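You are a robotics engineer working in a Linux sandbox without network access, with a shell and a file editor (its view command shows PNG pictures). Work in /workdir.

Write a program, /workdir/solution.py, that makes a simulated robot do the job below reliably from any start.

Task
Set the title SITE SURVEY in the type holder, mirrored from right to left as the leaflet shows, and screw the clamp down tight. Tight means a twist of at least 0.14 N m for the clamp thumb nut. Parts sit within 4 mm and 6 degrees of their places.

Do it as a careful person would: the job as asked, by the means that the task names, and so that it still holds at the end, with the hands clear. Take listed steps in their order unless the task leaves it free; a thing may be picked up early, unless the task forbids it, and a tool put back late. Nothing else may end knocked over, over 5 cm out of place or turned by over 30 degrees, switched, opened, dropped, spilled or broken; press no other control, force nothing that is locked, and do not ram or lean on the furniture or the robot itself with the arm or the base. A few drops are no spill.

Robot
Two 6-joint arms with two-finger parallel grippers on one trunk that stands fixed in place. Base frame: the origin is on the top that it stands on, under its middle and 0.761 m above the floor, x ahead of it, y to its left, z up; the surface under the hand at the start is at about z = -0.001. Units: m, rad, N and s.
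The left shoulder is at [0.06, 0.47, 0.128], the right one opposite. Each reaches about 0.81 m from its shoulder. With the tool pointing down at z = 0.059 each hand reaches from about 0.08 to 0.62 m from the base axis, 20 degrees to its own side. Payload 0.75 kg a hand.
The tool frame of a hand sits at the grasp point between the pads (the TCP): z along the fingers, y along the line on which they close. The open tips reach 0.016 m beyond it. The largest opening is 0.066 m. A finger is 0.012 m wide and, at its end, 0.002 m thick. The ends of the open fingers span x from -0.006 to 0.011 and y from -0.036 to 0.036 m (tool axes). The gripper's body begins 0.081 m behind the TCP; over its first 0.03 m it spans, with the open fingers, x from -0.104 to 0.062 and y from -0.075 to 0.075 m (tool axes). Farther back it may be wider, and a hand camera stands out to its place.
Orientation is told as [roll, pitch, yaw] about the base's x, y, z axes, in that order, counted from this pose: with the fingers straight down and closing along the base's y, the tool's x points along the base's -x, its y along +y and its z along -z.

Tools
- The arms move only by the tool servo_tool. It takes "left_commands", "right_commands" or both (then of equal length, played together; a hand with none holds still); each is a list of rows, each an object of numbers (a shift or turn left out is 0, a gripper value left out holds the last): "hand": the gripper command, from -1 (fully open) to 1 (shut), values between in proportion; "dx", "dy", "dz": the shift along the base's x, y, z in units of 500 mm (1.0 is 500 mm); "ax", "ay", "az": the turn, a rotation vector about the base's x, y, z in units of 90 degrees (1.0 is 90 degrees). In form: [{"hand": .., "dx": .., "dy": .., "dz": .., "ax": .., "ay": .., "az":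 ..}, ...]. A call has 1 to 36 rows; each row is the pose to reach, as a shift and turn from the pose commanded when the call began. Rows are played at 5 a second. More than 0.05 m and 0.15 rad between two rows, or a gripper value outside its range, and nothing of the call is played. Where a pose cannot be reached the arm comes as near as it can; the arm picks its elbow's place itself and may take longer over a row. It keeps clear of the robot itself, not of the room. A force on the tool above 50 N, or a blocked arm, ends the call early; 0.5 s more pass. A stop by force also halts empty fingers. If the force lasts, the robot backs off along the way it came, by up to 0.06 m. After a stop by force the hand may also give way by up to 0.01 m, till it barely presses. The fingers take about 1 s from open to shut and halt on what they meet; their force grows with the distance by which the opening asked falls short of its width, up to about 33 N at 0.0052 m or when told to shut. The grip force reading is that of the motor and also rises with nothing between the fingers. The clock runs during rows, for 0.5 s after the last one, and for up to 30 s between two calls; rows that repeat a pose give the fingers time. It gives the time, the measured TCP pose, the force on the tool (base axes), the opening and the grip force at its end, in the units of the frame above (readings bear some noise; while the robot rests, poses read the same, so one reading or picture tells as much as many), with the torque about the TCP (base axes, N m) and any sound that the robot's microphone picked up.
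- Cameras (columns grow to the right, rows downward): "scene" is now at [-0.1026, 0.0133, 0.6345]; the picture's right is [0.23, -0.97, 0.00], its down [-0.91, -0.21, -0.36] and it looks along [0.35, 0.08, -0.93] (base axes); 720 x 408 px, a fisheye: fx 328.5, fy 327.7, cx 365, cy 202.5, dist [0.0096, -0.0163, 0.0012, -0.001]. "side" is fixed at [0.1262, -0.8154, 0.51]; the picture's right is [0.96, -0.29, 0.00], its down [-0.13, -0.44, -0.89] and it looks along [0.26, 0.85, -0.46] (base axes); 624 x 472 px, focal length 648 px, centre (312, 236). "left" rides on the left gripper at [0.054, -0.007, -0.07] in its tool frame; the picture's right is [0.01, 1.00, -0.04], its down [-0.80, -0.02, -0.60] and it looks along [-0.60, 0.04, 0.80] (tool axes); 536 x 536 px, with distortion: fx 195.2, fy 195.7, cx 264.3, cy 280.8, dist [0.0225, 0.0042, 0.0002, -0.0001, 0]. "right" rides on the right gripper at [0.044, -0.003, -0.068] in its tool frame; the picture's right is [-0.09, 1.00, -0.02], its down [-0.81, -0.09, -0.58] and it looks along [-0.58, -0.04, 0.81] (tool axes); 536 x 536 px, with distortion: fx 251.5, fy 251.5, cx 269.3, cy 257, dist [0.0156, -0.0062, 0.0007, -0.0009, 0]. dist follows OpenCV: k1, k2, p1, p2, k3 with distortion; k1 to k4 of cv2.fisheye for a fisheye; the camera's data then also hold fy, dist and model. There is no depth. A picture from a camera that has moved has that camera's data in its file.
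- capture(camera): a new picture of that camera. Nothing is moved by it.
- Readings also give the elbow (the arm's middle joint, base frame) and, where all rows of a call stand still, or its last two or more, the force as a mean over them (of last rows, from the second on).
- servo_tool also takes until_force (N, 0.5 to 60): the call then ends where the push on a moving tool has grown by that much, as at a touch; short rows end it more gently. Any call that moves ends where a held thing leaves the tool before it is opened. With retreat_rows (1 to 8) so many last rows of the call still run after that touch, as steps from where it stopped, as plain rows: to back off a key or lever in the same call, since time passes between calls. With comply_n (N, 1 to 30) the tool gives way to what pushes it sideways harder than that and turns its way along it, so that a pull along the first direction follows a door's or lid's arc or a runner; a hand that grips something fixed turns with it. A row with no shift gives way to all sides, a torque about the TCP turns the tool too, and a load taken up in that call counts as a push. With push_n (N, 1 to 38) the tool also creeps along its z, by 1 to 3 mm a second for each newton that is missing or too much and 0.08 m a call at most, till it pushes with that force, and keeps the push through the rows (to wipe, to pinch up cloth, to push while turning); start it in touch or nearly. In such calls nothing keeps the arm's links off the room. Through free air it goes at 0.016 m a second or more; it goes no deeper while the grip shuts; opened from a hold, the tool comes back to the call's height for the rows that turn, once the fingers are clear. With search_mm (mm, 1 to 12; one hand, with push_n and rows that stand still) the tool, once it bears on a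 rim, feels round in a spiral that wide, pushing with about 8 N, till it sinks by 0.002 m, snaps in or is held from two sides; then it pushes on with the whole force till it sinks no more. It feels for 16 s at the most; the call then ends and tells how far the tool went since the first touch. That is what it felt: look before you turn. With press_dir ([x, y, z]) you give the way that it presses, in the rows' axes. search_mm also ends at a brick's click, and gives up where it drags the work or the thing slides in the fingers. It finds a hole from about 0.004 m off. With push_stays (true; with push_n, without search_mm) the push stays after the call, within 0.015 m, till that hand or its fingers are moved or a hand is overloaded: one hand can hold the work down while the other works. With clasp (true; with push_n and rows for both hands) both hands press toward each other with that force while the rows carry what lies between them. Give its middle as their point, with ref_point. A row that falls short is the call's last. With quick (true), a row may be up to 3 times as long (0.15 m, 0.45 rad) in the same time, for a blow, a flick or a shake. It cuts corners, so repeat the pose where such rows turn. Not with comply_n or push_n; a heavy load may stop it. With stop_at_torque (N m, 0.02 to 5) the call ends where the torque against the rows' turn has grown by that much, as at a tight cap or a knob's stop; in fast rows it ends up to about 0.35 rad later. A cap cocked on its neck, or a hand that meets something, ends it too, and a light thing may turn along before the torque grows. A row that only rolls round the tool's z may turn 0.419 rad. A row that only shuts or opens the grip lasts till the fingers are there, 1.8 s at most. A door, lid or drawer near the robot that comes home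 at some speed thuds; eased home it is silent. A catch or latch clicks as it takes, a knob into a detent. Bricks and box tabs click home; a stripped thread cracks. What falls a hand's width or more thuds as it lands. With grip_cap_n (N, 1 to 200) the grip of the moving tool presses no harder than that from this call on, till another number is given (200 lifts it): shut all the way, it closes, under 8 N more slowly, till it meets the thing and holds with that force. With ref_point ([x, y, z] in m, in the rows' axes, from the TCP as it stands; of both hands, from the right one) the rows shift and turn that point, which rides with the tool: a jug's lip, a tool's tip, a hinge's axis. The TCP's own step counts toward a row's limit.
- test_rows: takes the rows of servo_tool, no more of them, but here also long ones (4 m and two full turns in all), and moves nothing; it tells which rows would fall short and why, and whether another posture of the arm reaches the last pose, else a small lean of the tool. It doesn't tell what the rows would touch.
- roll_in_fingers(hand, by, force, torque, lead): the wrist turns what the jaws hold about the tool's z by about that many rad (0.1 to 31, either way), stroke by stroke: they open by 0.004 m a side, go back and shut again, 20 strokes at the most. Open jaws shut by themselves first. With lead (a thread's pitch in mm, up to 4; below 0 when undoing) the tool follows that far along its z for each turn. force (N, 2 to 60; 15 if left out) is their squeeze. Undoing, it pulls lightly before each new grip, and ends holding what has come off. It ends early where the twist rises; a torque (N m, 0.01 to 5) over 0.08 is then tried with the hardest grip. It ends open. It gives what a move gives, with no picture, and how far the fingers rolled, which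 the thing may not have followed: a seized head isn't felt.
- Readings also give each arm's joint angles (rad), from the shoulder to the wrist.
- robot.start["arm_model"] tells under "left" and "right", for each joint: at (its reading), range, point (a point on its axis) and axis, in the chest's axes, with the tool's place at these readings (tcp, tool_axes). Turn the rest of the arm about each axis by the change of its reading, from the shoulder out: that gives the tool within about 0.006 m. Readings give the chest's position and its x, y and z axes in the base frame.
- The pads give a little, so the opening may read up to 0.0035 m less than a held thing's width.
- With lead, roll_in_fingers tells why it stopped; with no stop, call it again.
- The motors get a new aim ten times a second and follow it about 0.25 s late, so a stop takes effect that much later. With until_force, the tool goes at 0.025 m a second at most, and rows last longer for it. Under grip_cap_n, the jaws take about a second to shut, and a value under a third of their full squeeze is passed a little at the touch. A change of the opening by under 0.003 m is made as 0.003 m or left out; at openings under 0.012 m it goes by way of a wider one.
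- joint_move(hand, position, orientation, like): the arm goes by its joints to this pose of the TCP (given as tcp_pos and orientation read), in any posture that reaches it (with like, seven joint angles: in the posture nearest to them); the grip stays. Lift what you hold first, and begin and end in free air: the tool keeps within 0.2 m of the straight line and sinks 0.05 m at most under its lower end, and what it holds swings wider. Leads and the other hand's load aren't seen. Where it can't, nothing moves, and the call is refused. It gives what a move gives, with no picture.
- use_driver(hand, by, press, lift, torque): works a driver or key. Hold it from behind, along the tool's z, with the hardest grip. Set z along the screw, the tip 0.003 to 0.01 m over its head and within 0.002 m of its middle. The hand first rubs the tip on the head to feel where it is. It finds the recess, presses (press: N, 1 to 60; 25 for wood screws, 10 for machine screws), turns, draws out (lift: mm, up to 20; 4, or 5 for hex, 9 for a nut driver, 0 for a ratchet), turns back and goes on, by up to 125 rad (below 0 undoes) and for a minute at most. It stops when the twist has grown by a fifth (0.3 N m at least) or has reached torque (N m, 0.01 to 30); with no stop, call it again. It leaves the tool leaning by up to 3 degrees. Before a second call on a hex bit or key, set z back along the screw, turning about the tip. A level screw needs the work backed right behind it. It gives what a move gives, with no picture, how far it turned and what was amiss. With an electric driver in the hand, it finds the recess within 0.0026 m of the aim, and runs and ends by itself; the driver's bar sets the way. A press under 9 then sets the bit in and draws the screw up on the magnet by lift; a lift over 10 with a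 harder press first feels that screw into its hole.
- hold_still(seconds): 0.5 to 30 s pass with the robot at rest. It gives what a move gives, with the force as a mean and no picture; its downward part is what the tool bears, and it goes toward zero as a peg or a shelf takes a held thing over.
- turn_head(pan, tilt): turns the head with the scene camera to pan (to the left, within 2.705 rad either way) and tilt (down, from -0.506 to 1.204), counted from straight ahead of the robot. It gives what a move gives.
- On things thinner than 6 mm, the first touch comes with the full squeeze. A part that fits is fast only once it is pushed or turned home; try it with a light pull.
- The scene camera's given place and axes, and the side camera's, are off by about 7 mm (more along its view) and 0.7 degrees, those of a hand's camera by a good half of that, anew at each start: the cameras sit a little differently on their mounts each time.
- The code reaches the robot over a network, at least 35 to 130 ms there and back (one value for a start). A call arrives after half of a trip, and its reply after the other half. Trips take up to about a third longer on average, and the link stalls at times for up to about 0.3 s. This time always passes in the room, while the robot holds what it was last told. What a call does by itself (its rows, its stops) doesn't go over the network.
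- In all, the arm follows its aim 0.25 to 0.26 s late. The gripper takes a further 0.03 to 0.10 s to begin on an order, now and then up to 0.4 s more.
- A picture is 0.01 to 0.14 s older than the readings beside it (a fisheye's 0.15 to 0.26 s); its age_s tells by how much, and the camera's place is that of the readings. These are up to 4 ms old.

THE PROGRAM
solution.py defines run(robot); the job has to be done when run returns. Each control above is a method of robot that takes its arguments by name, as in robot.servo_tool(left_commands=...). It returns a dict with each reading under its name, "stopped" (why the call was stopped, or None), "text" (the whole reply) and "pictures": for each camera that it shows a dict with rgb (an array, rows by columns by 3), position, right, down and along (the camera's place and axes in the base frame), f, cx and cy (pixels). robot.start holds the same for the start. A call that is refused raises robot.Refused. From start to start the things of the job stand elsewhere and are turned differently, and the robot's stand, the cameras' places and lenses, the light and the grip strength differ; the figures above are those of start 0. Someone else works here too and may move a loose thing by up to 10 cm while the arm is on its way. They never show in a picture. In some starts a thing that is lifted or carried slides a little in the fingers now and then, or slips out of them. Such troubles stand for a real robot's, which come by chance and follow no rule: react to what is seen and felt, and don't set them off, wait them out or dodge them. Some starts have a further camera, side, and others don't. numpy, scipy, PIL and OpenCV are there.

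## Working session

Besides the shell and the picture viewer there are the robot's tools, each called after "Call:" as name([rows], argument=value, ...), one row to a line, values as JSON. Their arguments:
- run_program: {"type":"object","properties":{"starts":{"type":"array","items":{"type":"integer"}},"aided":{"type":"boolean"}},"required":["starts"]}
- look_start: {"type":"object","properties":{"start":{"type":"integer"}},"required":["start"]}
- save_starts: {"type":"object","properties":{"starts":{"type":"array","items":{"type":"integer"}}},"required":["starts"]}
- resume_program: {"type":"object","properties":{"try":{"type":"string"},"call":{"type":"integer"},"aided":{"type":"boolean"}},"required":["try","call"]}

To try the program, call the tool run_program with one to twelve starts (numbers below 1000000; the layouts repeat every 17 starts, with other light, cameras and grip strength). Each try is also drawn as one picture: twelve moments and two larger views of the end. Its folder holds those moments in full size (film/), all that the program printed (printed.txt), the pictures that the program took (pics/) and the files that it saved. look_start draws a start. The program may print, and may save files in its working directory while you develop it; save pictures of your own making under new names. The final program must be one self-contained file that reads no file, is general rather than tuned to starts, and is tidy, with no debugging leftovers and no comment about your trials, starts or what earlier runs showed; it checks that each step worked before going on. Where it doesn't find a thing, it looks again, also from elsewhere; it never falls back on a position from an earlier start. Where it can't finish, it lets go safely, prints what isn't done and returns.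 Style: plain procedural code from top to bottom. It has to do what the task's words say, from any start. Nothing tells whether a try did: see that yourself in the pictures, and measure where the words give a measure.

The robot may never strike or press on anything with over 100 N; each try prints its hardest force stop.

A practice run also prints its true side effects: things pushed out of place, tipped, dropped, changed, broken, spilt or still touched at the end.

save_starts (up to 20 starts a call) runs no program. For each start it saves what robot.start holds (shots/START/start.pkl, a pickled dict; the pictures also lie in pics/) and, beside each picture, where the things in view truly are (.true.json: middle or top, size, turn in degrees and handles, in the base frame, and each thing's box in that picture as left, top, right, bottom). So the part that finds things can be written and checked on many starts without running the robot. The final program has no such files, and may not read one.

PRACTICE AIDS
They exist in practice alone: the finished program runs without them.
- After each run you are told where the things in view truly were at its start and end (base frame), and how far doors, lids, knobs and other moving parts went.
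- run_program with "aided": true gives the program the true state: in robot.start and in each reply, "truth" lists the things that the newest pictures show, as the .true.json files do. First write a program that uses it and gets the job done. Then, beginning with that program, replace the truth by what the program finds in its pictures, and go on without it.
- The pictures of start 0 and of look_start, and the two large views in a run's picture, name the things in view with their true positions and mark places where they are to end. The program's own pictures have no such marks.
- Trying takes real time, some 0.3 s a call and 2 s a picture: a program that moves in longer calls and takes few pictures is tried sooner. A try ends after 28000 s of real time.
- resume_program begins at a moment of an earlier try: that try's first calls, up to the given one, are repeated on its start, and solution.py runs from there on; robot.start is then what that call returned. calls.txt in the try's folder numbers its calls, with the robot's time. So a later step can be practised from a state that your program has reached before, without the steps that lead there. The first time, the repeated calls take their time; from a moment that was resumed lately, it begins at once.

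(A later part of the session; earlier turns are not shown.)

Call:
run_program(starts=[2,3,13,12], aided=true)

```text
start 2: the program ran to its end; ended at 2951 s after 1878 calls; force stops 0; side effects: none; picture: runs/036_start2/film.png
truly, at the start (base frame, m): brass s letter middle [0.253, 0.007, 0.01], turned 5.0 degrees; brass i letter middle [0.416, 0.092, 0.01], turned -137.0 degrees; brass t letter middle [0.51, 0.145, 0.01], turned 89.0 degrees; brass e letter middle [0.4, -0.223, 0.01], turned 21.0 degrees; word spacer middle [0.252, 0.115, 0.008], turned -134.0 degrees; brass s letter middle [0.254, -0.161, 0.01], turned 45.0 degrees; brass u letter middle [0.219, -0.071, 0.007], turned 65.0 degrees; brass r letter middle [0.427, -0.353, 0.01], turned -37.0 degrees; brass v letter middle [0.362, 0.263, 0.01], turned 58.0 degrees; brass e letter middle [0.229, -0.219, 0.01], turned 129.0 degrees; brass y letter middle [0.327, 0.253, 0.01], turned -152.0 degrees; type clamp bar middle [0.289, -0.049, 0.008], turned -91.0 degrees; clamp thumb nut middle [0.333, 0.075, 0.008], turned 121.0 degrees; clamp thumb nut middle [0.318, -0.378, 0.008], turned 75.0 degrees; type holder middle [0.439, -0.051, 0.013], turned -91.0 degrees; type job board middle [0.393, -0.05, -0.001], turned -91.0 degrees
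truly, at the end (base frame, m): brass s letter middle [0.403, -0.057, 0.019], turned -91.0 degrees; brass i letter middle [0.403, -0.107, 0.019], turned 89.0 degrees; brass t letter middle [0.403, -0.095, 0.019], turned -91.0 degrees; brass e letter middle [0.405, 0.008, 0.019], turned -91.0 degrees; word spacer middle [0.403, -0.07, 0.017], turned 89.0 degrees; brass s letter middle [0.403, -0.119, 0.019], turned 89.0 degrees; brass u letter middle [0.404, -0.042, 0.019], turned -91.0 degrees; brass r letter middle [0.404, -0.026, 0.019], turned -91.0 degrees; brass v letter middle [0.404, -0.009, 0.019], turned -93.0 degrees; brass e letter middle [0.403, -0.081, 0.019], turned -91.0 degrees; brass y letter middle [0.405, 0.023, 0.019], turned -91.0 degrees; type clamp bar middle [0.378, -0.047, 0.012], turned -91.0 degrees; clamp thumb nut middle [0.375, -0.097, 0.025], turned -18.0 degrees; clamp thumb nut middle [0.377, 0.003, 0.025], turned -20.0 degrees; brass l letter middle [0.347, -0.31, 0.009], turned -91.0 degrees; summary sheet middle [0.33, -0.605, -0.007], its own corners [[0.222, -0.744, -0.007], [0.438, -0.744, -0.006], [0.437, -0.465, -0.007], [0.221, -0.465, -0.007]], 100% lying open
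truly, parts that move: appendix page stack edge turns from 0 (shut) to 40 (open) degrees: 0 at the start, 0 to 0 on the way, 0 at the end; appendix page stack middle turns from 0 (shut) to 40 (open) degrees: -0 at the start, -0 to -0 on the way, -0 at the end; old report foot prong turns from 0 (shut) to 90 (open) degrees: 90 at the start, 90 to 90 on the way, 90 at the end; old report front cover spine turns from 0 (shut) to 90 (open) degrees: 92.1 at the start, 92.1 to 92.1 on the way, 92.1 at the end
Looking again, because the piece 'I' did not go into the channel
Looking again, because the right arm was stopped: stopped in row 6 (right hand): the held thing left the tool; the commanded pose is now the measured one
Looking again, because the title does not read as it should
Looking again, because the left arm was stopped: stopped in row 6 (left hand): the held thing left the tool; the commanded pose is now the measured one
Looking again, because the left arm was stopped: stopped in row 5 (left hand): the held thing left the tool; the commanded pose is now the measured one
Looking again, because the right arm was stopped: stopped in row 5 (right hand): the held thing left the tool; the commanded pose is now the measured one
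Looking again, because the part 'V' is no longer where it was
Looking again, because the part 'V' is no longer where it was
done

start 3: the program ran to its end; ended at 1152 s after 826 calls; force stops 0; side effects: none; picture: runs/036_start3/film.png
truly, at the start (base frame, m): brass s letter middle [0.202, -0.015, 0.011], turned -175.0 degrees; brass i letter middle [0.306, 0.242, 0.017], turned -41.0 degrees; brass t letter middle [0.352, 0.156, 0.017], turned -77.0 degrees; brass e letter middle [0.316, 0.18, 0.017], turned -54.0 degrees; word spacer middle [0.503, 0.254, 0.014], turned -131.0 degrees; brass s letter middle [0.476, -0.095, 0.017], turned -5.0 degrees; brass u letter middle [0.269, 0.308, 0.017], turned -174.0 degrees; brass r letter middle [0.19, -0.19, 0.011], turned 95.0 degrees; brass v letter middle [0.433, -0.116, 0.017], turned 176.0 degrees; brass e letter middle [0.47, -0.312, 0.017], turned 6.0 degrees; brass y letter middle [0.208, 0.135, 0.01], turned -72.0 degrees; type clamp bar middle [0.295, 0.043, 0.015], turned 78.0 degrees; clamp thumb nut middle [0.373, 0.355, 0.015], turned 128.0 degrees; clamp thumb nut middle [0.34, -0.099, 0.015], turned -91.0 degrees; type holder middle [0.439, 0.028, 0.019], turned -93.0 degrees; type job board middle [0.392, 0.03, 0.005], turned -93.0 degrees
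truly, at the end (base frame, m): brass s letter middle [0.397, -0.044, 0.026], turned 87.0 degrees; brass i letter middle [0.398, -0.032, 0.026], turned 87.0 degrees; brass t letter middle [0.398, -0.02, 0.026], turned -93.0 degrees; brass e letter middle [0.404, 0.083, 0.026], turned -93.0 degrees; word spacer middle [0.4, 0.006, 0.024], turned 87.0 degrees; brass s letter middle [0.401, 0.019, 0.026], turned 87.0 degrees; brass u letter middle [0.402, 0.034, 0.026], turned -93.0 degrees; brass r letter middle [0.402, 0.05, 0.026], turned -93.0 degrees; brass v letter middle [0.404, 0.067, 0.026], turned -93.0 degrees; brass e letter middle [0.399, -0.006, 0.026], turned -93.0 degrees; brass y letter middle [0.405, 0.098, 0.026], turned -93.0 degrees; type clamp bar middle [0.376, 0.03, 0.019], turned -93.0 degrees; clamp thumb nut middle [0.376, 0.081, 0.032], turned -68.0 degrees; clamp thumb nut middle [0.37, -0.02, 0.032], turned -8.0 degrees; cover letter middle [0.305, -0.521, 0.0], its own corners [[0.189, -0.654, 0.0], [0.405, -0.667, 0.0], [0.421, -0.389, 0.0], [0.206, -0.376, 0.0]], 100% lying open; summary sheet middle [0.304, -0.52, 0.0], its own corners [[0.19, -0.655, 0.0], [0.406, -0.664, 0.0], [0.418, -0.386, 0.0], [0.202, -0.377, -0.001]], 100% lying open
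truly, parts that move: appendix page stack edge turns from 0 (shut) to 40 (open) degrees: 0 at the start, 0 to 0 on the way, 0 at the end; appendix page stack middle turns from 0 (shut) to 40 (open) degrees: -0 at the start, -0 to -0 on the way, -0 at the end
Looking again, because the title does not read as it should
done

start 13: the program ran to its end; ended at 1324 s after 957 calls; force stops 0; side effects: none; picture: runs/036_start13/film.png
truly, at the start (base frame, m): brass s letter middle [0.281, -0.222, 0.017], turned 106.0 degrees; brass i letter middle [0.181, 0.251, 0.004], turned 105.0 degrees; brass t letter middle [0.212, 0.078, 0.017], turned -73.0 degrees; brass e letter middle [0.282, -0.151, 0.017], turned 124.0 degrees; word spacer middle [0.456, 0.251, 0.015], turned -160.0 degrees; brass s letter middle [0.454, -0.242, 0.017], turned 14.0 degrees; brass u letter middle [0.361, 0.339, 0.017], turned 157.0 degrees; brass r letter middle [0.265, -0.101, 0.017], turned -129.0 degrees; brass v letter middle [0.382, -0.104, 0.017], turned -4.0 degrees; brass e letter middle [0.322, -0.272, 0.017], turned -33.0 degrees; brass y letter middle [0.345, 0.236, 0.017], turned 119.0 degrees; type clamp bar middle [0.266, 0.027, 0.016], turned 96.0 degrees; clamp thumb nut middle [0.262, 0.144, 0.016], turned -80.0 degrees; clamp thumb nut middle [0.184, -0.125, 0.01], turned 171.0 degrees; type holder middle [0.415, 0.045, 0.02], turned -89.0 degrees; type job board middle [0.367, 0.044, 0.006], turned -89.0 degrees
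truly, at the end (base frame, m): brass s letter middle [0.378, -0.03, 0.027], turned -89.0 degrees; brass i letter middle [0.378, -0.019, 0.027], turned 91.0 degrees; brass t letter middle [0.378, -0.006, 0.027], turned -89.0 degrees; brass e letter middle [0.376, 0.098, 0.027], turned -89.0 degrees; word spacer middle [0.377, 0.02, 0.025], turned 91.0 degrees; brass s letter middle [0.377, 0.033, 0.027], turned 91.0 degrees; brass u letter middle [0.377, 0.049, 0.027], turned -89.0 degrees; brass r letter middle [0.377, 0.065, 0.027], turned -89.0 degrees; brass v letter middle [0.376, 0.082, 0.027], turned -89.0 degrees; brass e letter middle [0.378, 0.008, 0.027], turned -89.0 degrees; brass y letter middle [0.376, 0.113, 0.027], turned -89.0 degrees; type clamp bar middle [0.351, 0.042, 0.019], turned -89.0 degrees; clamp thumb nut middle [0.347, 0.094, 0.033], turned -14.0 degrees; clamp thumb nut middle [0.349, -0.009, 0.033], turned 178.0 degrees; cover letter middle [0.325, -0.513, 0.001], its own corners [[0.22, -0.655, 0.0], [0.436, -0.65, 0.001], [0.43, -0.372, 0.001], [0.214, -0.376, 0.0]], 100% lying open; summary sheet middle [0.324, -0.512, 0.0], its own corners [[0.222, -0.656, 0.0], [0.438, -0.647, 0.0], [0.427, -0.369, 0.0], [0.211, -0.377, 0.0]], 100% lying open
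truly, parts that move: appendix page stack edge turns from 0 (shut) to 40 (open) degrees: 0 at the start, 0 to 0 on the way, 0 at the end
Looking again, because the part 'E' is no longer where it was
Looking again, because the title does not read as it should
done

start 12: the program ran to its end; ended at 1119 s after 727 calls; force stops 0; side effects: none; picture: runs/036_start12/film.png
truly, at the start (base frame, m): brass s letter middle [0.165, 0.0, 0.007], turned 173.0 degrees; brass i letter middle [0.227, -0.172, 0.013], turned 108.0 degrees; brass t letter middle [0.372, 0.214, 0.013], turned -129.0 degrees; brass e letter middle [0.235, -0.356, 0.013], turned -34.0 degrees; word spacer middle [0.183, 0.126, 0.01], turned 28.0 degrees; brass s letter middle [0.422, -0.175, 0.013], turned 81.0 degrees; brass u letter middle [0.429, 0.066, 0.013], turned 144.0 degrees; brass r letter middle [0.369, -0.327, 0.013], turned 11.0 degrees; brass v letter middle [0.351, 0.054, 0.013], turned -24.0 degrees; brass e letter middle [0.255, -0.301, 0.013], turned -17.0 degrees; brass y letter middle [0.34, 0.254, 0.013], turned 46.0 degrees; type clamp bar middle [0.24, -0.066, 0.011], turned 89.0 degrees; clamp thumb nut middle [0.225, 0.235, 0.011], turned 105.0 degrees; clamp thumb nut middle [0.185, 0.04, 0.011], turned -58.0 degrees; type holder middle [0.397, -0.069, 0.015], turned -91.0 degrees; type job board middle [0.348, -0.068, 0.001], turned -91.0 degrees
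truly, at the end (base frame, m): brass s letter middle [0.358, -0.078, 0.023], turned 89.0 degrees; brass i letter middle [0.357, -0.13, 0.023], turned -91.0 degrees; brass t letter middle [0.357, -0.118, 0.023], turned -91.0 degrees; brass e letter middle [0.359, -0.011, 0.023], turned -91.0 degrees; word spacer middle [0.358, -0.091, 0.02], turned -91.0 degrees; brass s letter middle [0.357, -0.142, 0.023], turned -91.0 degrees; brass u letter middle [0.358, -0.063, 0.023], turned -91.0 degrees; brass r letter middle [0.358, -0.046, 0.023], turned -91.0 degrees; brass v letter middle [0.358, -0.028, 0.023], turned -93.0 degrees; brass e letter middle [0.358, -0.103, 0.023], turned -91.0 degrees; brass y letter middle [0.359, 0.005, 0.023], turned -91.0 degrees; type clamp bar middle [0.332, -0.068, 0.015], turned -91.0 degrees; clamp thumb nut middle [0.33, -0.016, 0.029], turned -41.0 degrees; clamp thumb nut middle [0.328, -0.119, 0.029], turned -12.0 degrees; brass l letter middle [0.298, -0.341, 0.013], turned -91.0 degrees; appendix page stack middle middle [0.353, 0.461, -0.004], turned to -0.0 degrees (shut 0.0, open 40.0)
truly, parts that move: appendix page stack middle turns from 0 (shut) to 40 (open) degrees: -0 at the start, -0 to -0 on the way, -0 at the end; appendix page stack edge turns from 0 (shut) to 40 (open) degrees: 0 at the start, 0 to 0 on the way, 0 at the end
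Looking again, because the title does not read as it should
done
```

```bash
cd /workdir && ls && wc -l src/*.py && cat mk.sh && cat src/z_run.py && cat src/x_main.py && cat src/debug.py && grep -n "DEBUG\|DBG" src/[a-m]_*.py | wc -l
```

```text
__pycache__
dev
lg
mk.sh
mkres.sh
old
overview.py
pics
runs
shots
solution.py
src
start0
sub.py
   186 src/a_geom.py
   141 src/b_move.py
   223 src/c_cam.py
   302 src/d_shape.py
    60 src/debug.py
   296 src/e_find.py
   188 src/f_plan.py
   242 src/g_handle.py
   220 src/h_clamp.py
    95 src/i_main.py
    47 src/x_collect.py
    44 src/x_drop.py
    10 src/x_fric.py
    29 src/x_gone.py
    14 src/x_ik.py
    14 src/x_main.py
    23 src/x_res.py
    49 src/x_scr.py
    21 src/x_shape.py
     7 src/x_t1.py
     7 src/x_t2.py
    30 src/x_t3.py
    15 src/z_run.py
  2263 total
#!/bin/bash
# usage: mk.sh main.py  -> builds a debug solution.py
cd /workdir/src; cat [a-m]_*.py debug.py $@ > ../solution.py; python3 -m py_compile ../solution.py
def run(robot):
    job = {'arms': [], 'holder': np.eye(4), 'parts': [], 'unknown': [], 'clutter': [], 'mounted': [], 'tight': 0, 'surveys': 0}
    try:
        start_job(robot, job)
        work(robot, job)
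        print('The title is set and both nuts are tight.')
    except (Failure, robot.Refused) as failure:
        print('Not done, because %s. Not put on: %s. Nuts not tight: %d.'
              % (failure, ORDER[len(job['mounted']):], ORDER.count(NUT) - job['tight']))
    try:
        free_hands(job)
        for arm in job['arms']:
            park(arm)
    except (Failure, robot.Refused) as failure:
        print('The hands could not be brought clear, because', failure)
def run(robot):
    robot = DEBUG_Spy(robot)
    job = {'arms': [], 'holder': np.eye(4), 'parts': [], 'unknown': [], 'clutter': [], 'mounted': [], 'tight': 0, 'surveys': 0}
    try:
        start_job(robot, job)
        work(robot, job)
        print('done')
    except Failure as failure:
        print('Not done:', failure, len(job['mounted']), job['tight'])
        free_hands(job)
    finally:
        DEBUG_end()
    for arm in job['arms']:
        park(arm)
import pickle, time
np.set_printoptions(precision=2, suppress=True, linewidth=200)
DBG = {'n': 0, 'log': [], 't': 0}
DBG_FILE = open('log.txt', 'w')
def DEBUG(*a):
    print('[%d %.0f]' % (DBG['n'], DBG['t']), *[round(float(x), 3) if isinstance(x, (float, np.floating)) else x for x in a], file=DBG_FILE, flush=True)
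def DEBUG_note(arm, reply):
    DBG['t'] = reply['time']
    DBG['log'].append(dict(name=arm['name'], aim=arm.get('aim'), q=arm['q'], gap=arm['gap'], t=reply['time'], f=reply[arm['name'] + '_contact_force'], tq=reply[arm['name'] + '_torque'], gf=reply[arm['name'] + '_grasp_force'], ja=np.delete(reply[arm['name'] + '_joint angles'], 2), el=reply[arm['name'] + '_elbow'], p=reply[arm['name'] + '_tcp_pos'], o=reply[arm['name'] + '_orientation'], ch=reply['chest position']))
    extra = [l for l in reply['text'].split('\n') if not l.startswith(('time', 'left_', 'right_', 'chest', 'head')) and 'joints allow' not in l]
    if reply['stopped'] or extra: DEBUG('REPLY', reply['stopped'], extra)
def DEBUG_picture(arm, picture, view):
    DBG['n'] += 1
    view['n'] = DBG['n']; view['stated'] = stated_camera(picture)
def DEBUG_view(arm, view):
    v = {k: x for k, x in view.items() if not (isinstance(x, np.ndarray) and x.size > 10000)}
    v['jpg'] = cv2.imencode('.png', view['rgb'].astype(np.uint8))[1].tobytes() if 0 else None
    v['sum'] = int(view['rgb'].astype(np.uint8).sum())
    v['arm'] = {k: x for k, x in arm.items() if k not in ('robot', 'reply', 'other') and not (isinstance(x, np.ndarray) and x.size > 10000)}
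    DBG.setdefault('views', []).append(pickle.loads(pickle.dumps(v)))
def DEBUG_end():
    pickle.dump(DBG, open('dbg.pkl', 'wb'))
def DEBUG_settle(k, error):
    DBG.setdefault('settle', []).append((k, error))
def DEBUG_offset(a, b):
    o = offset(a, b)
    return np.r_[o[:3], np.degrees(o[3:])].round(1)
class DEBUG_Spy:
    def __init__(self, robot): self.robot = robot; DBG.setdefault('calls', 0)
    def __getattr__(self, k):
        f = getattr(self.robot, k)
        if k in ('start', 'Refused'): return f
        def g(**kw):
            DBG['calls'] += 1
            r = f(**kw)
            if k == 'capture':
                DBG['truth'] = r.get('truth', []); DBG.setdefault('truths', {})[DBG['n'] + 1] = DBG['truth']
            return r
        return g
def DEBUG_checkpoint(job):
    robots = [arm.pop('robot') for arm in job['arms']]
    DBG.setdefault('checkpoints', {})[DBG['calls']] = pickle.dumps(job)
    for arm, robot in zip(job['arms'], robots): arm['robot'] = robot
    DEBUG('checkpoint', DBG['calls'])
def DEBUG_resume(robot):
    import base64, zlib
    job = pickle.loads(zlib.decompress(base64.b64decode(DEBUG_STATE)))
    for arm in job['arms']: arm['robot'] = robot
    return job
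def DEBUG_truth(arm, frame):
    arm = arm or DBG['views'][-1]['arm']
    ts = [t for t in DBG.get('truth', []) if 'centre' in t and 'yaw' in t and t['name'] not in ('type holder', 'type job board')]
    if not ts: return ''
    cal = arm['cal'].copy()
    for t in DBG['truth']:
        if t['name'] == 'type job board': DBG['board'] = t['centre']
    if 'board' in DBG: cal[ORIGIN] = 1000 * np.array(DBG['board'])
    ps = [base_to_mat(pose(1000 * np.array(t['centre'])), cal)[:3, 3] - frame[:3, 3] for t in ts]
    i = int(np.argmin(np.linalg.norm(ps, axis=1)))
    return 'TRUE %s %s yaw %d tilt %s' % (ts[i]['name'].replace('brass ', '').replace(' letter', ''), ps[i].round(1), ts[i]['yaw'] + 90 - np.degrees(cal[YAW]), ts[i].get('tilt'))
43
```

```bash
cd /workdir && cat src/a_*.py src/b_*.py
```

```text
"""Sets the title SITE SURVEY in the type holder and screws the clamp down.

Lengths are millimetres and poses are 4 x 4 matrices. The work is laid out in the frame of the
mat: x away from the robot, y to its left, z up, scaled so that a grid square is 20 wide. The
grid tells where a hand camera truly is, and each picture refines the calibration of its arm.
"""
import functools
import itertools

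import cv2
import numpy as np
from scipy.spatial.transform import Rotation

# The robot.
SHOULDER = np.array([60.0, 470.0, 128.0])
UPPER_ARM, FOREARM, HAND, CRANK = np.hypot(60, 300), 300.0, 200.0, np.arctan2(60, 300)
JOINT_LOW = np.array([-1.0, -1.3, 0.42, -1.5, 0.35, -2.95])
JOINT_HIGH = np.array([2.0, 1.15, 2.66, 1.5, 2.13, 2.95])
JOINT_SCATTER = np.array([2.0, 3.0, 4.0, 2.2, 3.7, 2.5]) / 1000
# Lag of each joint behind its command: constant, by load, by direction, by both. Learnt on the way.
USUAL_LAG = np.array([[0, 0, 6, 0], [0, -18, 0, 11], [0, -11, 7, 0], [0, 0, 2, 0], [0, 0, 1, 0], [0, 0, 6, 0]]) / 1000
LAG_SPREAD = np.array([[2, 0, 3, 0], [3, 4, 2, 3], [3, 3, 3, 0], [3, 0, 2, 0], [3, 8, 1, 0], [2, 0, 3, 0]]) / 1000
TOOL_DOWN = np.diag([-1.0, 1.0, -1.0])
FULL_GAP = 66.0

# The mat.
PITCH = 20.0
MAT_X, MAT_Y, MAT_THICKNESS = (-170.0, 170.0), (-400.0, 400.0), 6.0
EX, EY, EZ = np.eye(3)
HALF_TURN = np.diag([-1.0, -1, 1, 1])


class Failure(Exception):
    """A step could not be done."""


class Mishap(Failure):
    """A step went wrong, but may be tried again."""


# ---------------------------------------------------------------- geometry

def turn(vector):
    return cv2.Rodrigues(np.asarray(vector, float))[0]


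def turn_vector(matrix):
    return Rotation.from_matrix(matrix[:3, :3]).as_rotvec()


def pose(position=(0, 0, 0), axes=np.eye(3)):
    result = np.eye(4)
    result[:3, :3], result[:3, 3] = axes, position
    return result


def inverse(frame):
    return pose(-frame[:3, :3].T @ frame[:3, 3], frame[:3, :3].T)


def apply(frame, points):
    return np.asarray(points, float) @ frame[:3, :3].T + frame[:3, 3]


def shifted(frame, shift):
    return pose(frame[:3, 3] + shift, frame[:3, :3])


def unit(vectors):
    return vectors / (np.linalg.norm(vectors, axis=-1, keepdims=True) + 1e-12)


def yaw_of(frame):
    return np.arctan2(frame[1, 0], frame[0, 0])


def tilt_of(frame):
    return np.arccos(np.clip(frame[2, 2], -1, 1))


# ---------------------------------------------------------------- arm model

def shoulder_of(arm):
    return SHOULDER * [1, arm['side'], 1]


def forward(arm, q):
    """Tool pose in the base frame at the joint angles q."""
    way = -arm['side'] * EZ
    swing = turn(q[0] * way)
    fore = swing @ turn((q[1] + q[2]) * EY)
    wrist = shoulder_of(arm) + UPPER_ARM * swing @ turn((q[1] + CRANK) * EY)[:, 2] + FOREARM * fore[:, 2]
    axes = fore @ turn(q[3] * way) @ turn(q[4] * EY) @ turn(q[5] * way)
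    return pose(wrist + HAND * axes[:, 2], axes)


def backward(arm, tool):
    """Joint angles for a tool pose in the base frame; the elbow is straight if it is too far."""
    wrist = tool[:3, 3] - HAND * tool[:3, 2] - shoulder_of(arm)
    bend = np.arccos(np.clip((wrist @ wrist - UPPER_ARM ** 2 - FOREARM ** 2) / (2 * UPPER_ARM * FOREARM), -1, 1))
    swing = np.arctan2(wrist[1], wrist[0])
    upper = (np.arctan2(np.hypot(wrist[0], wrist[1]), wrist[2])
             - np.arctan2(FOREARM * np.sin(bend), UPPER_ARM + FOREARM * np.cos(bend)))
    rest = (turn(swing * EZ) @ turn((upper + bend) * EY)).T @ tool[:3, :3]
    way = -arm['side']
    return np.array([way * swing, upper - CRANK, bend + CRANK, way * np.arctan2(rest[1, 2], rest[0, 2]),
                     tilt_of(rest), way * np.arctan2(rest[2, 1], -rest[2, 0])])


# A calibration holds the mat's origin, yaw and scale, the joints' offsets and sag, and the
# error of the camera's mount.
ORIGIN, YAW, SCALE, OFFSETS, SAG, MOUNT_SHIFT, MOUNT_TURN = (
    slice(0, 3), 3, 4, slice(5, 11), slice(11, 14), slice(14, 17), slice(17, 20))
CALIBRATION_SPREAD = np.r_[30, 30, 12, 0.06, 0.04, 0.005, 0.01, 0.01, 0.04, 0.07, 0.04,
                           [0.005] * 3, [5] * 3, [0.008] * 3]
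MAT_SLIDE = np.r_[1, 1, 0, 0.004, np.zeros(16)]


def joint_errors(q, cal):
    levers = np.sin([q[1] + CRANK, q[1] + q[2], q[1] + q[2] + q[4]]) * cal[SAG]
    return cal[OFFSETS] + [0, levers[0], levers[1], 0, levers[2], 0]


def base_to_mat(frame, cal):
    axes = turn(-cal[YAW] * EZ)
    return pose(axes @ (frame[:3, 3] - cal[ORIGIN]) / cal[SCALE], axes @ frame[:3, :3])


def tool_pose(arm, q=None):
    """Where the tool truly is on the mat when its joints read q."""
    q = arm['q'] if q is None else q
    return base_to_mat(forward(arm, q + joint_errors(q, arm['cal'])), arm['cal'])


def mount_of(arm, cal):
    return pose(arm['mount'][:3, 3] + cal[MOUNT_SHIFT], turn(cal[MOUNT_TURN]) @ arm['mount'][:3, :3])


def camera_pose(arm, q, cal):
    return base_to_mat(forward(arm, q + joint_errors(q, cal)) @ mount_of(arm, cal), cal)


def joints_for(arm, tool):
    """The joint readings at which the tool truly has this pose on the mat."""
    cal = arm['cal']
    axes = turn(cal[YAW] * EZ)
    q = backward(arm, pose(cal[ORIGIN] + cal[SCALE] * axes @ tool[:3, 3], axes @ tool[:3, :3]))
    return q - joint_errors(q, cal)


def joint_margin(arm, tool):
    """How far the nearest joint stays from its limit; below zero the pose is out of reach."""
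    q = joints_for(arm, tool)
    return min((q - JOINT_LOW).min(), (JOINT_HIGH - q).min())


def within_reach(arm, tool):
    """The tool pose, leaned away from the shoulder as far as the arm's length asks."""
    outward = unit((tool[:3, 3] - base_to_mat(pose(shoulder_of(arm)), arm['cal'])[:3, 3]) * [1, 1, 0])
    for _ in range(40):
        if joints_for(arm, tool)[2] >= JOINT_LOW[2]:
            break
        tool = pose(tool[:3, 3], turn(0.02 * np.cross(outward, EZ)) @ tool[:3, :3])
    return tool


def refine_calibration(arm, misfit, limit=25, drift=0):
    """One step of an iterated Kalman filter; misfit(cal) gives errors in units of their noise, and
    the mat may have slid by `drift`. Errors with a mean square over the limit are not believed."""
    prior, cal, cov = arm['cal'], arm['cal'], arm['cal_cov'] + np.diag((drift * MAT_SLIDE) ** 2)
    for _ in range(3):
        error = misfit(cal)
        steps = np.diag(CALIBRATION_SPREAD * 1e-3)
        slope = np.array([(misfit(cal + step) - error) / step.sum() for step in steps]).T
        spread = slope @ cov @ slope.T + np.eye(len(error))
        gain = cov @ slope.T @ np.linalg.inv(spread)
        surprise = error + slope @ (prior - cal)
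        cal = prior - gain @ surprise
    DEBUG('grid chi', drift, surprise @ np.linalg.solve(spread, surprise) / len(error))
    if surprise @ np.linalg.solve(spread, surprise) > limit * len(error):
        return False
    keep = np.eye(len(cal)) - gain @ slope
    arm['cal'], arm['cal_cov'] = cal, keep @ cov @ keep.T + gain @ gain.T
    return True


# ---------------------------------------------------------------- moving

def note(arm, reply):
    """Takes this arm's readings from a reply."""
    name = arm['name']
    axes = Rotation.from_euler('xyz', reply[name + '_orientation']).as_matrix() @ TOOL_DOWN
    arm['q'] = backward(arm, pose(1000 * np.array(reply[name + '_tcp_pos']), axes))
    arm['gap'] = 1000 * reply[name + '_finger_gap']
    arm['reply'] = reply
    DEBUG_note(arm, reply)
    return reply


def joint_move(arm, q):
    """Moves by the joints, after which the commanded pose is known exactly."""
    tool = forward(arm, q)
    angles = Rotation.from_matrix(tool[:3, :3] @ TOOL_DOWN).as_euler('xyz')
    reply = arm['robot'].joint_move(hand=arm['name'], position=(tool[:3, 3] / 1000).tolist(),
                                    orientation=angles.tolist(), like=np.insert(q, 2, 0).tolist())
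    arm['aim'] = q
    note(arm, reply)


def play(arm, aims, gap=None, **options):
    """Plays commanded joint angles as rows."""
    stations, aims = [arm['aim']] + list(aims), []
    for before, after in zip(stations, stations[1:]):
        step = inverse(forward(arm, before)) @ forward(arm, after)
        most = 0.44 if options.get('quick') else 0.146
        parts = int(max(np.linalg.norm(step[:3, 3]) / 48, max(np.linalg.norm(turn_vector(step)), abs(after[5] - before[5])) / most)) + 1
        aims += [before + (after - before) * (i + 1) / parts for i in range(parts)]
    for first in range(0, len(aims), 36):
        start, rows = forward(arm, arm['aim']), []
        for q in aims[first:first + 36]:
            tool = forward(arm, q)
            values = np.r_[(tool[:3, 3] - start[:3, 3]) / 500, turn_vector(tool @ inverse(start)) / (np.pi / 2)]
            rows.append(dict(zip(('dx', 'dy', 'dz', 'ax', 'ay', 'az'), values.tolist())))
            if gap is not None:
                rows[-1]['hand'] = float(np.clip(1 - 2 * gap / FULL_GAP, -1, 1))
        reply = arm['robot'].servo_tool(**{arm['name'] + '_commands': rows}, **options)
        arm['aim'] = q
        note(arm, reply)
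        if reply['stopped'] or 'out of reach' in reply['text']:
            arm['aim'] = arm['q']
            raise Mishap('the %s arm was stopped: %s' % (arm['name'], reply['stopped'] or 'out of reach'))


def path(arm, start, goal, speed):
    """Joint angles along a straight line of the tool between two postures."""
    a, b = tool_pose(arm, start), tool_pose(arm, goal)
    swing = np.linalg.norm(a[:3, 2] - b[:3, 2]) + abs(goal[5] - start[5]) + 0.5 * abs(goal[0] - start[0])
    count = int(np.ceil(max(np.linalg.norm(b[:3, 3] - a[:3, 3]) / speed, swing / 0.13, 1)))
    result = []
    for share in np.arange(1, count) / count:
        rough = tool_pose(arm, start + share * (goal - start))
        blend = a + share * (b - a)
        axes = turn(np.cross(rough[:3, 2], unit(blend[:3, 2]))) @ rough[:3, :3]
        q = joints_for(arm, within_reach(arm, pose(blend[:3, 3], axes)))
        q[5] = start[5] + share * (goal[5] - start[5])
        result.append(q)
    return result + [goal]


def friction_terms(q, ways):
    """For each joint, the terms on which its lag behind the command depends: load and direction."""
    fore = np.sin(q[1] + q[2])
    load = np.array([0, 0.6 * (np.sin(q[1] + CRANK) + fore), fore, 0, np.sin(q[1] + q[2] + q[4]), 0])
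    return np.c_[np.ones(6), load, ways, ways * load]


def aim_for(arm, q, ways):
    """The command under which joints moving these ways come to rest at q."""
    return q + (friction_terms(q, ways) * arm['lag']).sum(1)


def learn_friction(arm, ways, distance):
    """Updates the estimate of the joints' lag after a move through free air."""
    terms = friction_terms(arm['q'], ways)
    arm['lag_cov'][:, 0, 0] += (0.0004 + 0.00001 * min(distance, 100)) ** 2
    for joint in np.flatnonzero(np.abs(ways) > 0.9):
        cov, term = arm['lag_cov'][joint], terms[joint]
        gain = cov @ term / (term @ cov @ term + JOINT_SCATTER[joint] ** 2)
        error = arm['aim'][joint] - arm['q'][joint] - term @ arm['lag'][joint]
        arm['lag'][joint] += gain * np.clip(error, -0.015, 0.015)
        cov -= np.outer(gain, term @ cov)


def go(arm, *tools, speed=35, gap=None, free=True):
    """Moves the tool in straight lines, by `speed` per row; `free` says that nothing will be touched."""
    distance = np.linalg.norm(tools[-1][:3, 3] - tool_pose(arm)[:3, 3])
    stations = [arm['q']]
    for tool in tools:
        goal = joints_for(arm, within_reach(arm, tool))
        stations += path(arm, stations[-1], goal, speed)
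    ways = [np.clip((after - before) / 0.002, -1, 1) for before, after in zip(stations, stations[1:])]
    aims = [aim_for(arm, q, way) for q, way in zip(stations[1:], ways)]
    if np.abs(goal - stations[-2]).max() > 0.04:
        aims[-1:] = [aims[-1] + share * (stations[-2] - goal) for share in (0.3, 0.06, 0)]
    play(arm, aims, gap)
    if free:
        learn_friction(arm, ways[-1], distance)


def offset(frame, goal):
    """The shift and the turn that bring a frame to the goal."""
    return np.r_[goal[:3, 3] - frame[:3, 3], turn_vector(goal @ inverse(frame))]


def nudge(arm, tool, free=True, gap=None):
    """One small move toward a pose. Sticky joints that are near enough are left at rest."""
    now, weights = tool_pose(arm), np.r_[1, 1, 1, 60, 60, 100]
    slope = np.array([weights * offset(now, tool_pose(arm, arm['q'] + step)) for step in 1e-4 * np.eye(6)]).T / 1e-4
    wanted = slope @ (joints_for(arm, tool) - arm['q'])
    choices = []
    for swing, upper, fore, roll in np.ndindex(2, 2, 2, 2):
        moving = np.array([swing, upper, fore, 1, 1, roll])
        change = moving * np.linalg.lstsq(slope * moving, wanted, rcond=None)[0]
        choices.append((np.sum((slope @ change - wanted) ** 2) + np.sum((slope * moving * JOINT_SCATTER) ** 2) / 4,
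                        change))
    change = min(choices, key=lambda choice: choice[0])[1]
    play(arm, [aim_for(arm, arm['q'] + change, np.sign(change))], gap)
    if free:
        learn_friction(arm, np.sign(change), 0)


def settle(arm, tool, tolerance=(1.0, 1.0, 1.0), tries=8):
    """Corrects the tool in free air till it is within the tolerance along each axis of the mat."""
    for k in range(tries):
        error = offset(tool_pose(arm), tool)
        DEBUG_settle(k, error)
        if (np.abs(error) < np.r_[tolerance, 0.02, 0.02, 0.012]).all():
            return True
        nudge(arm, tool)
    return False


def relax(arm, gap=None, **options):
    """Commands the pose that the hand has, so that it presses on nothing."""
    play(arm, [aim_for(arm, arm['q'], np.zeros(6))], gap, **options)
```

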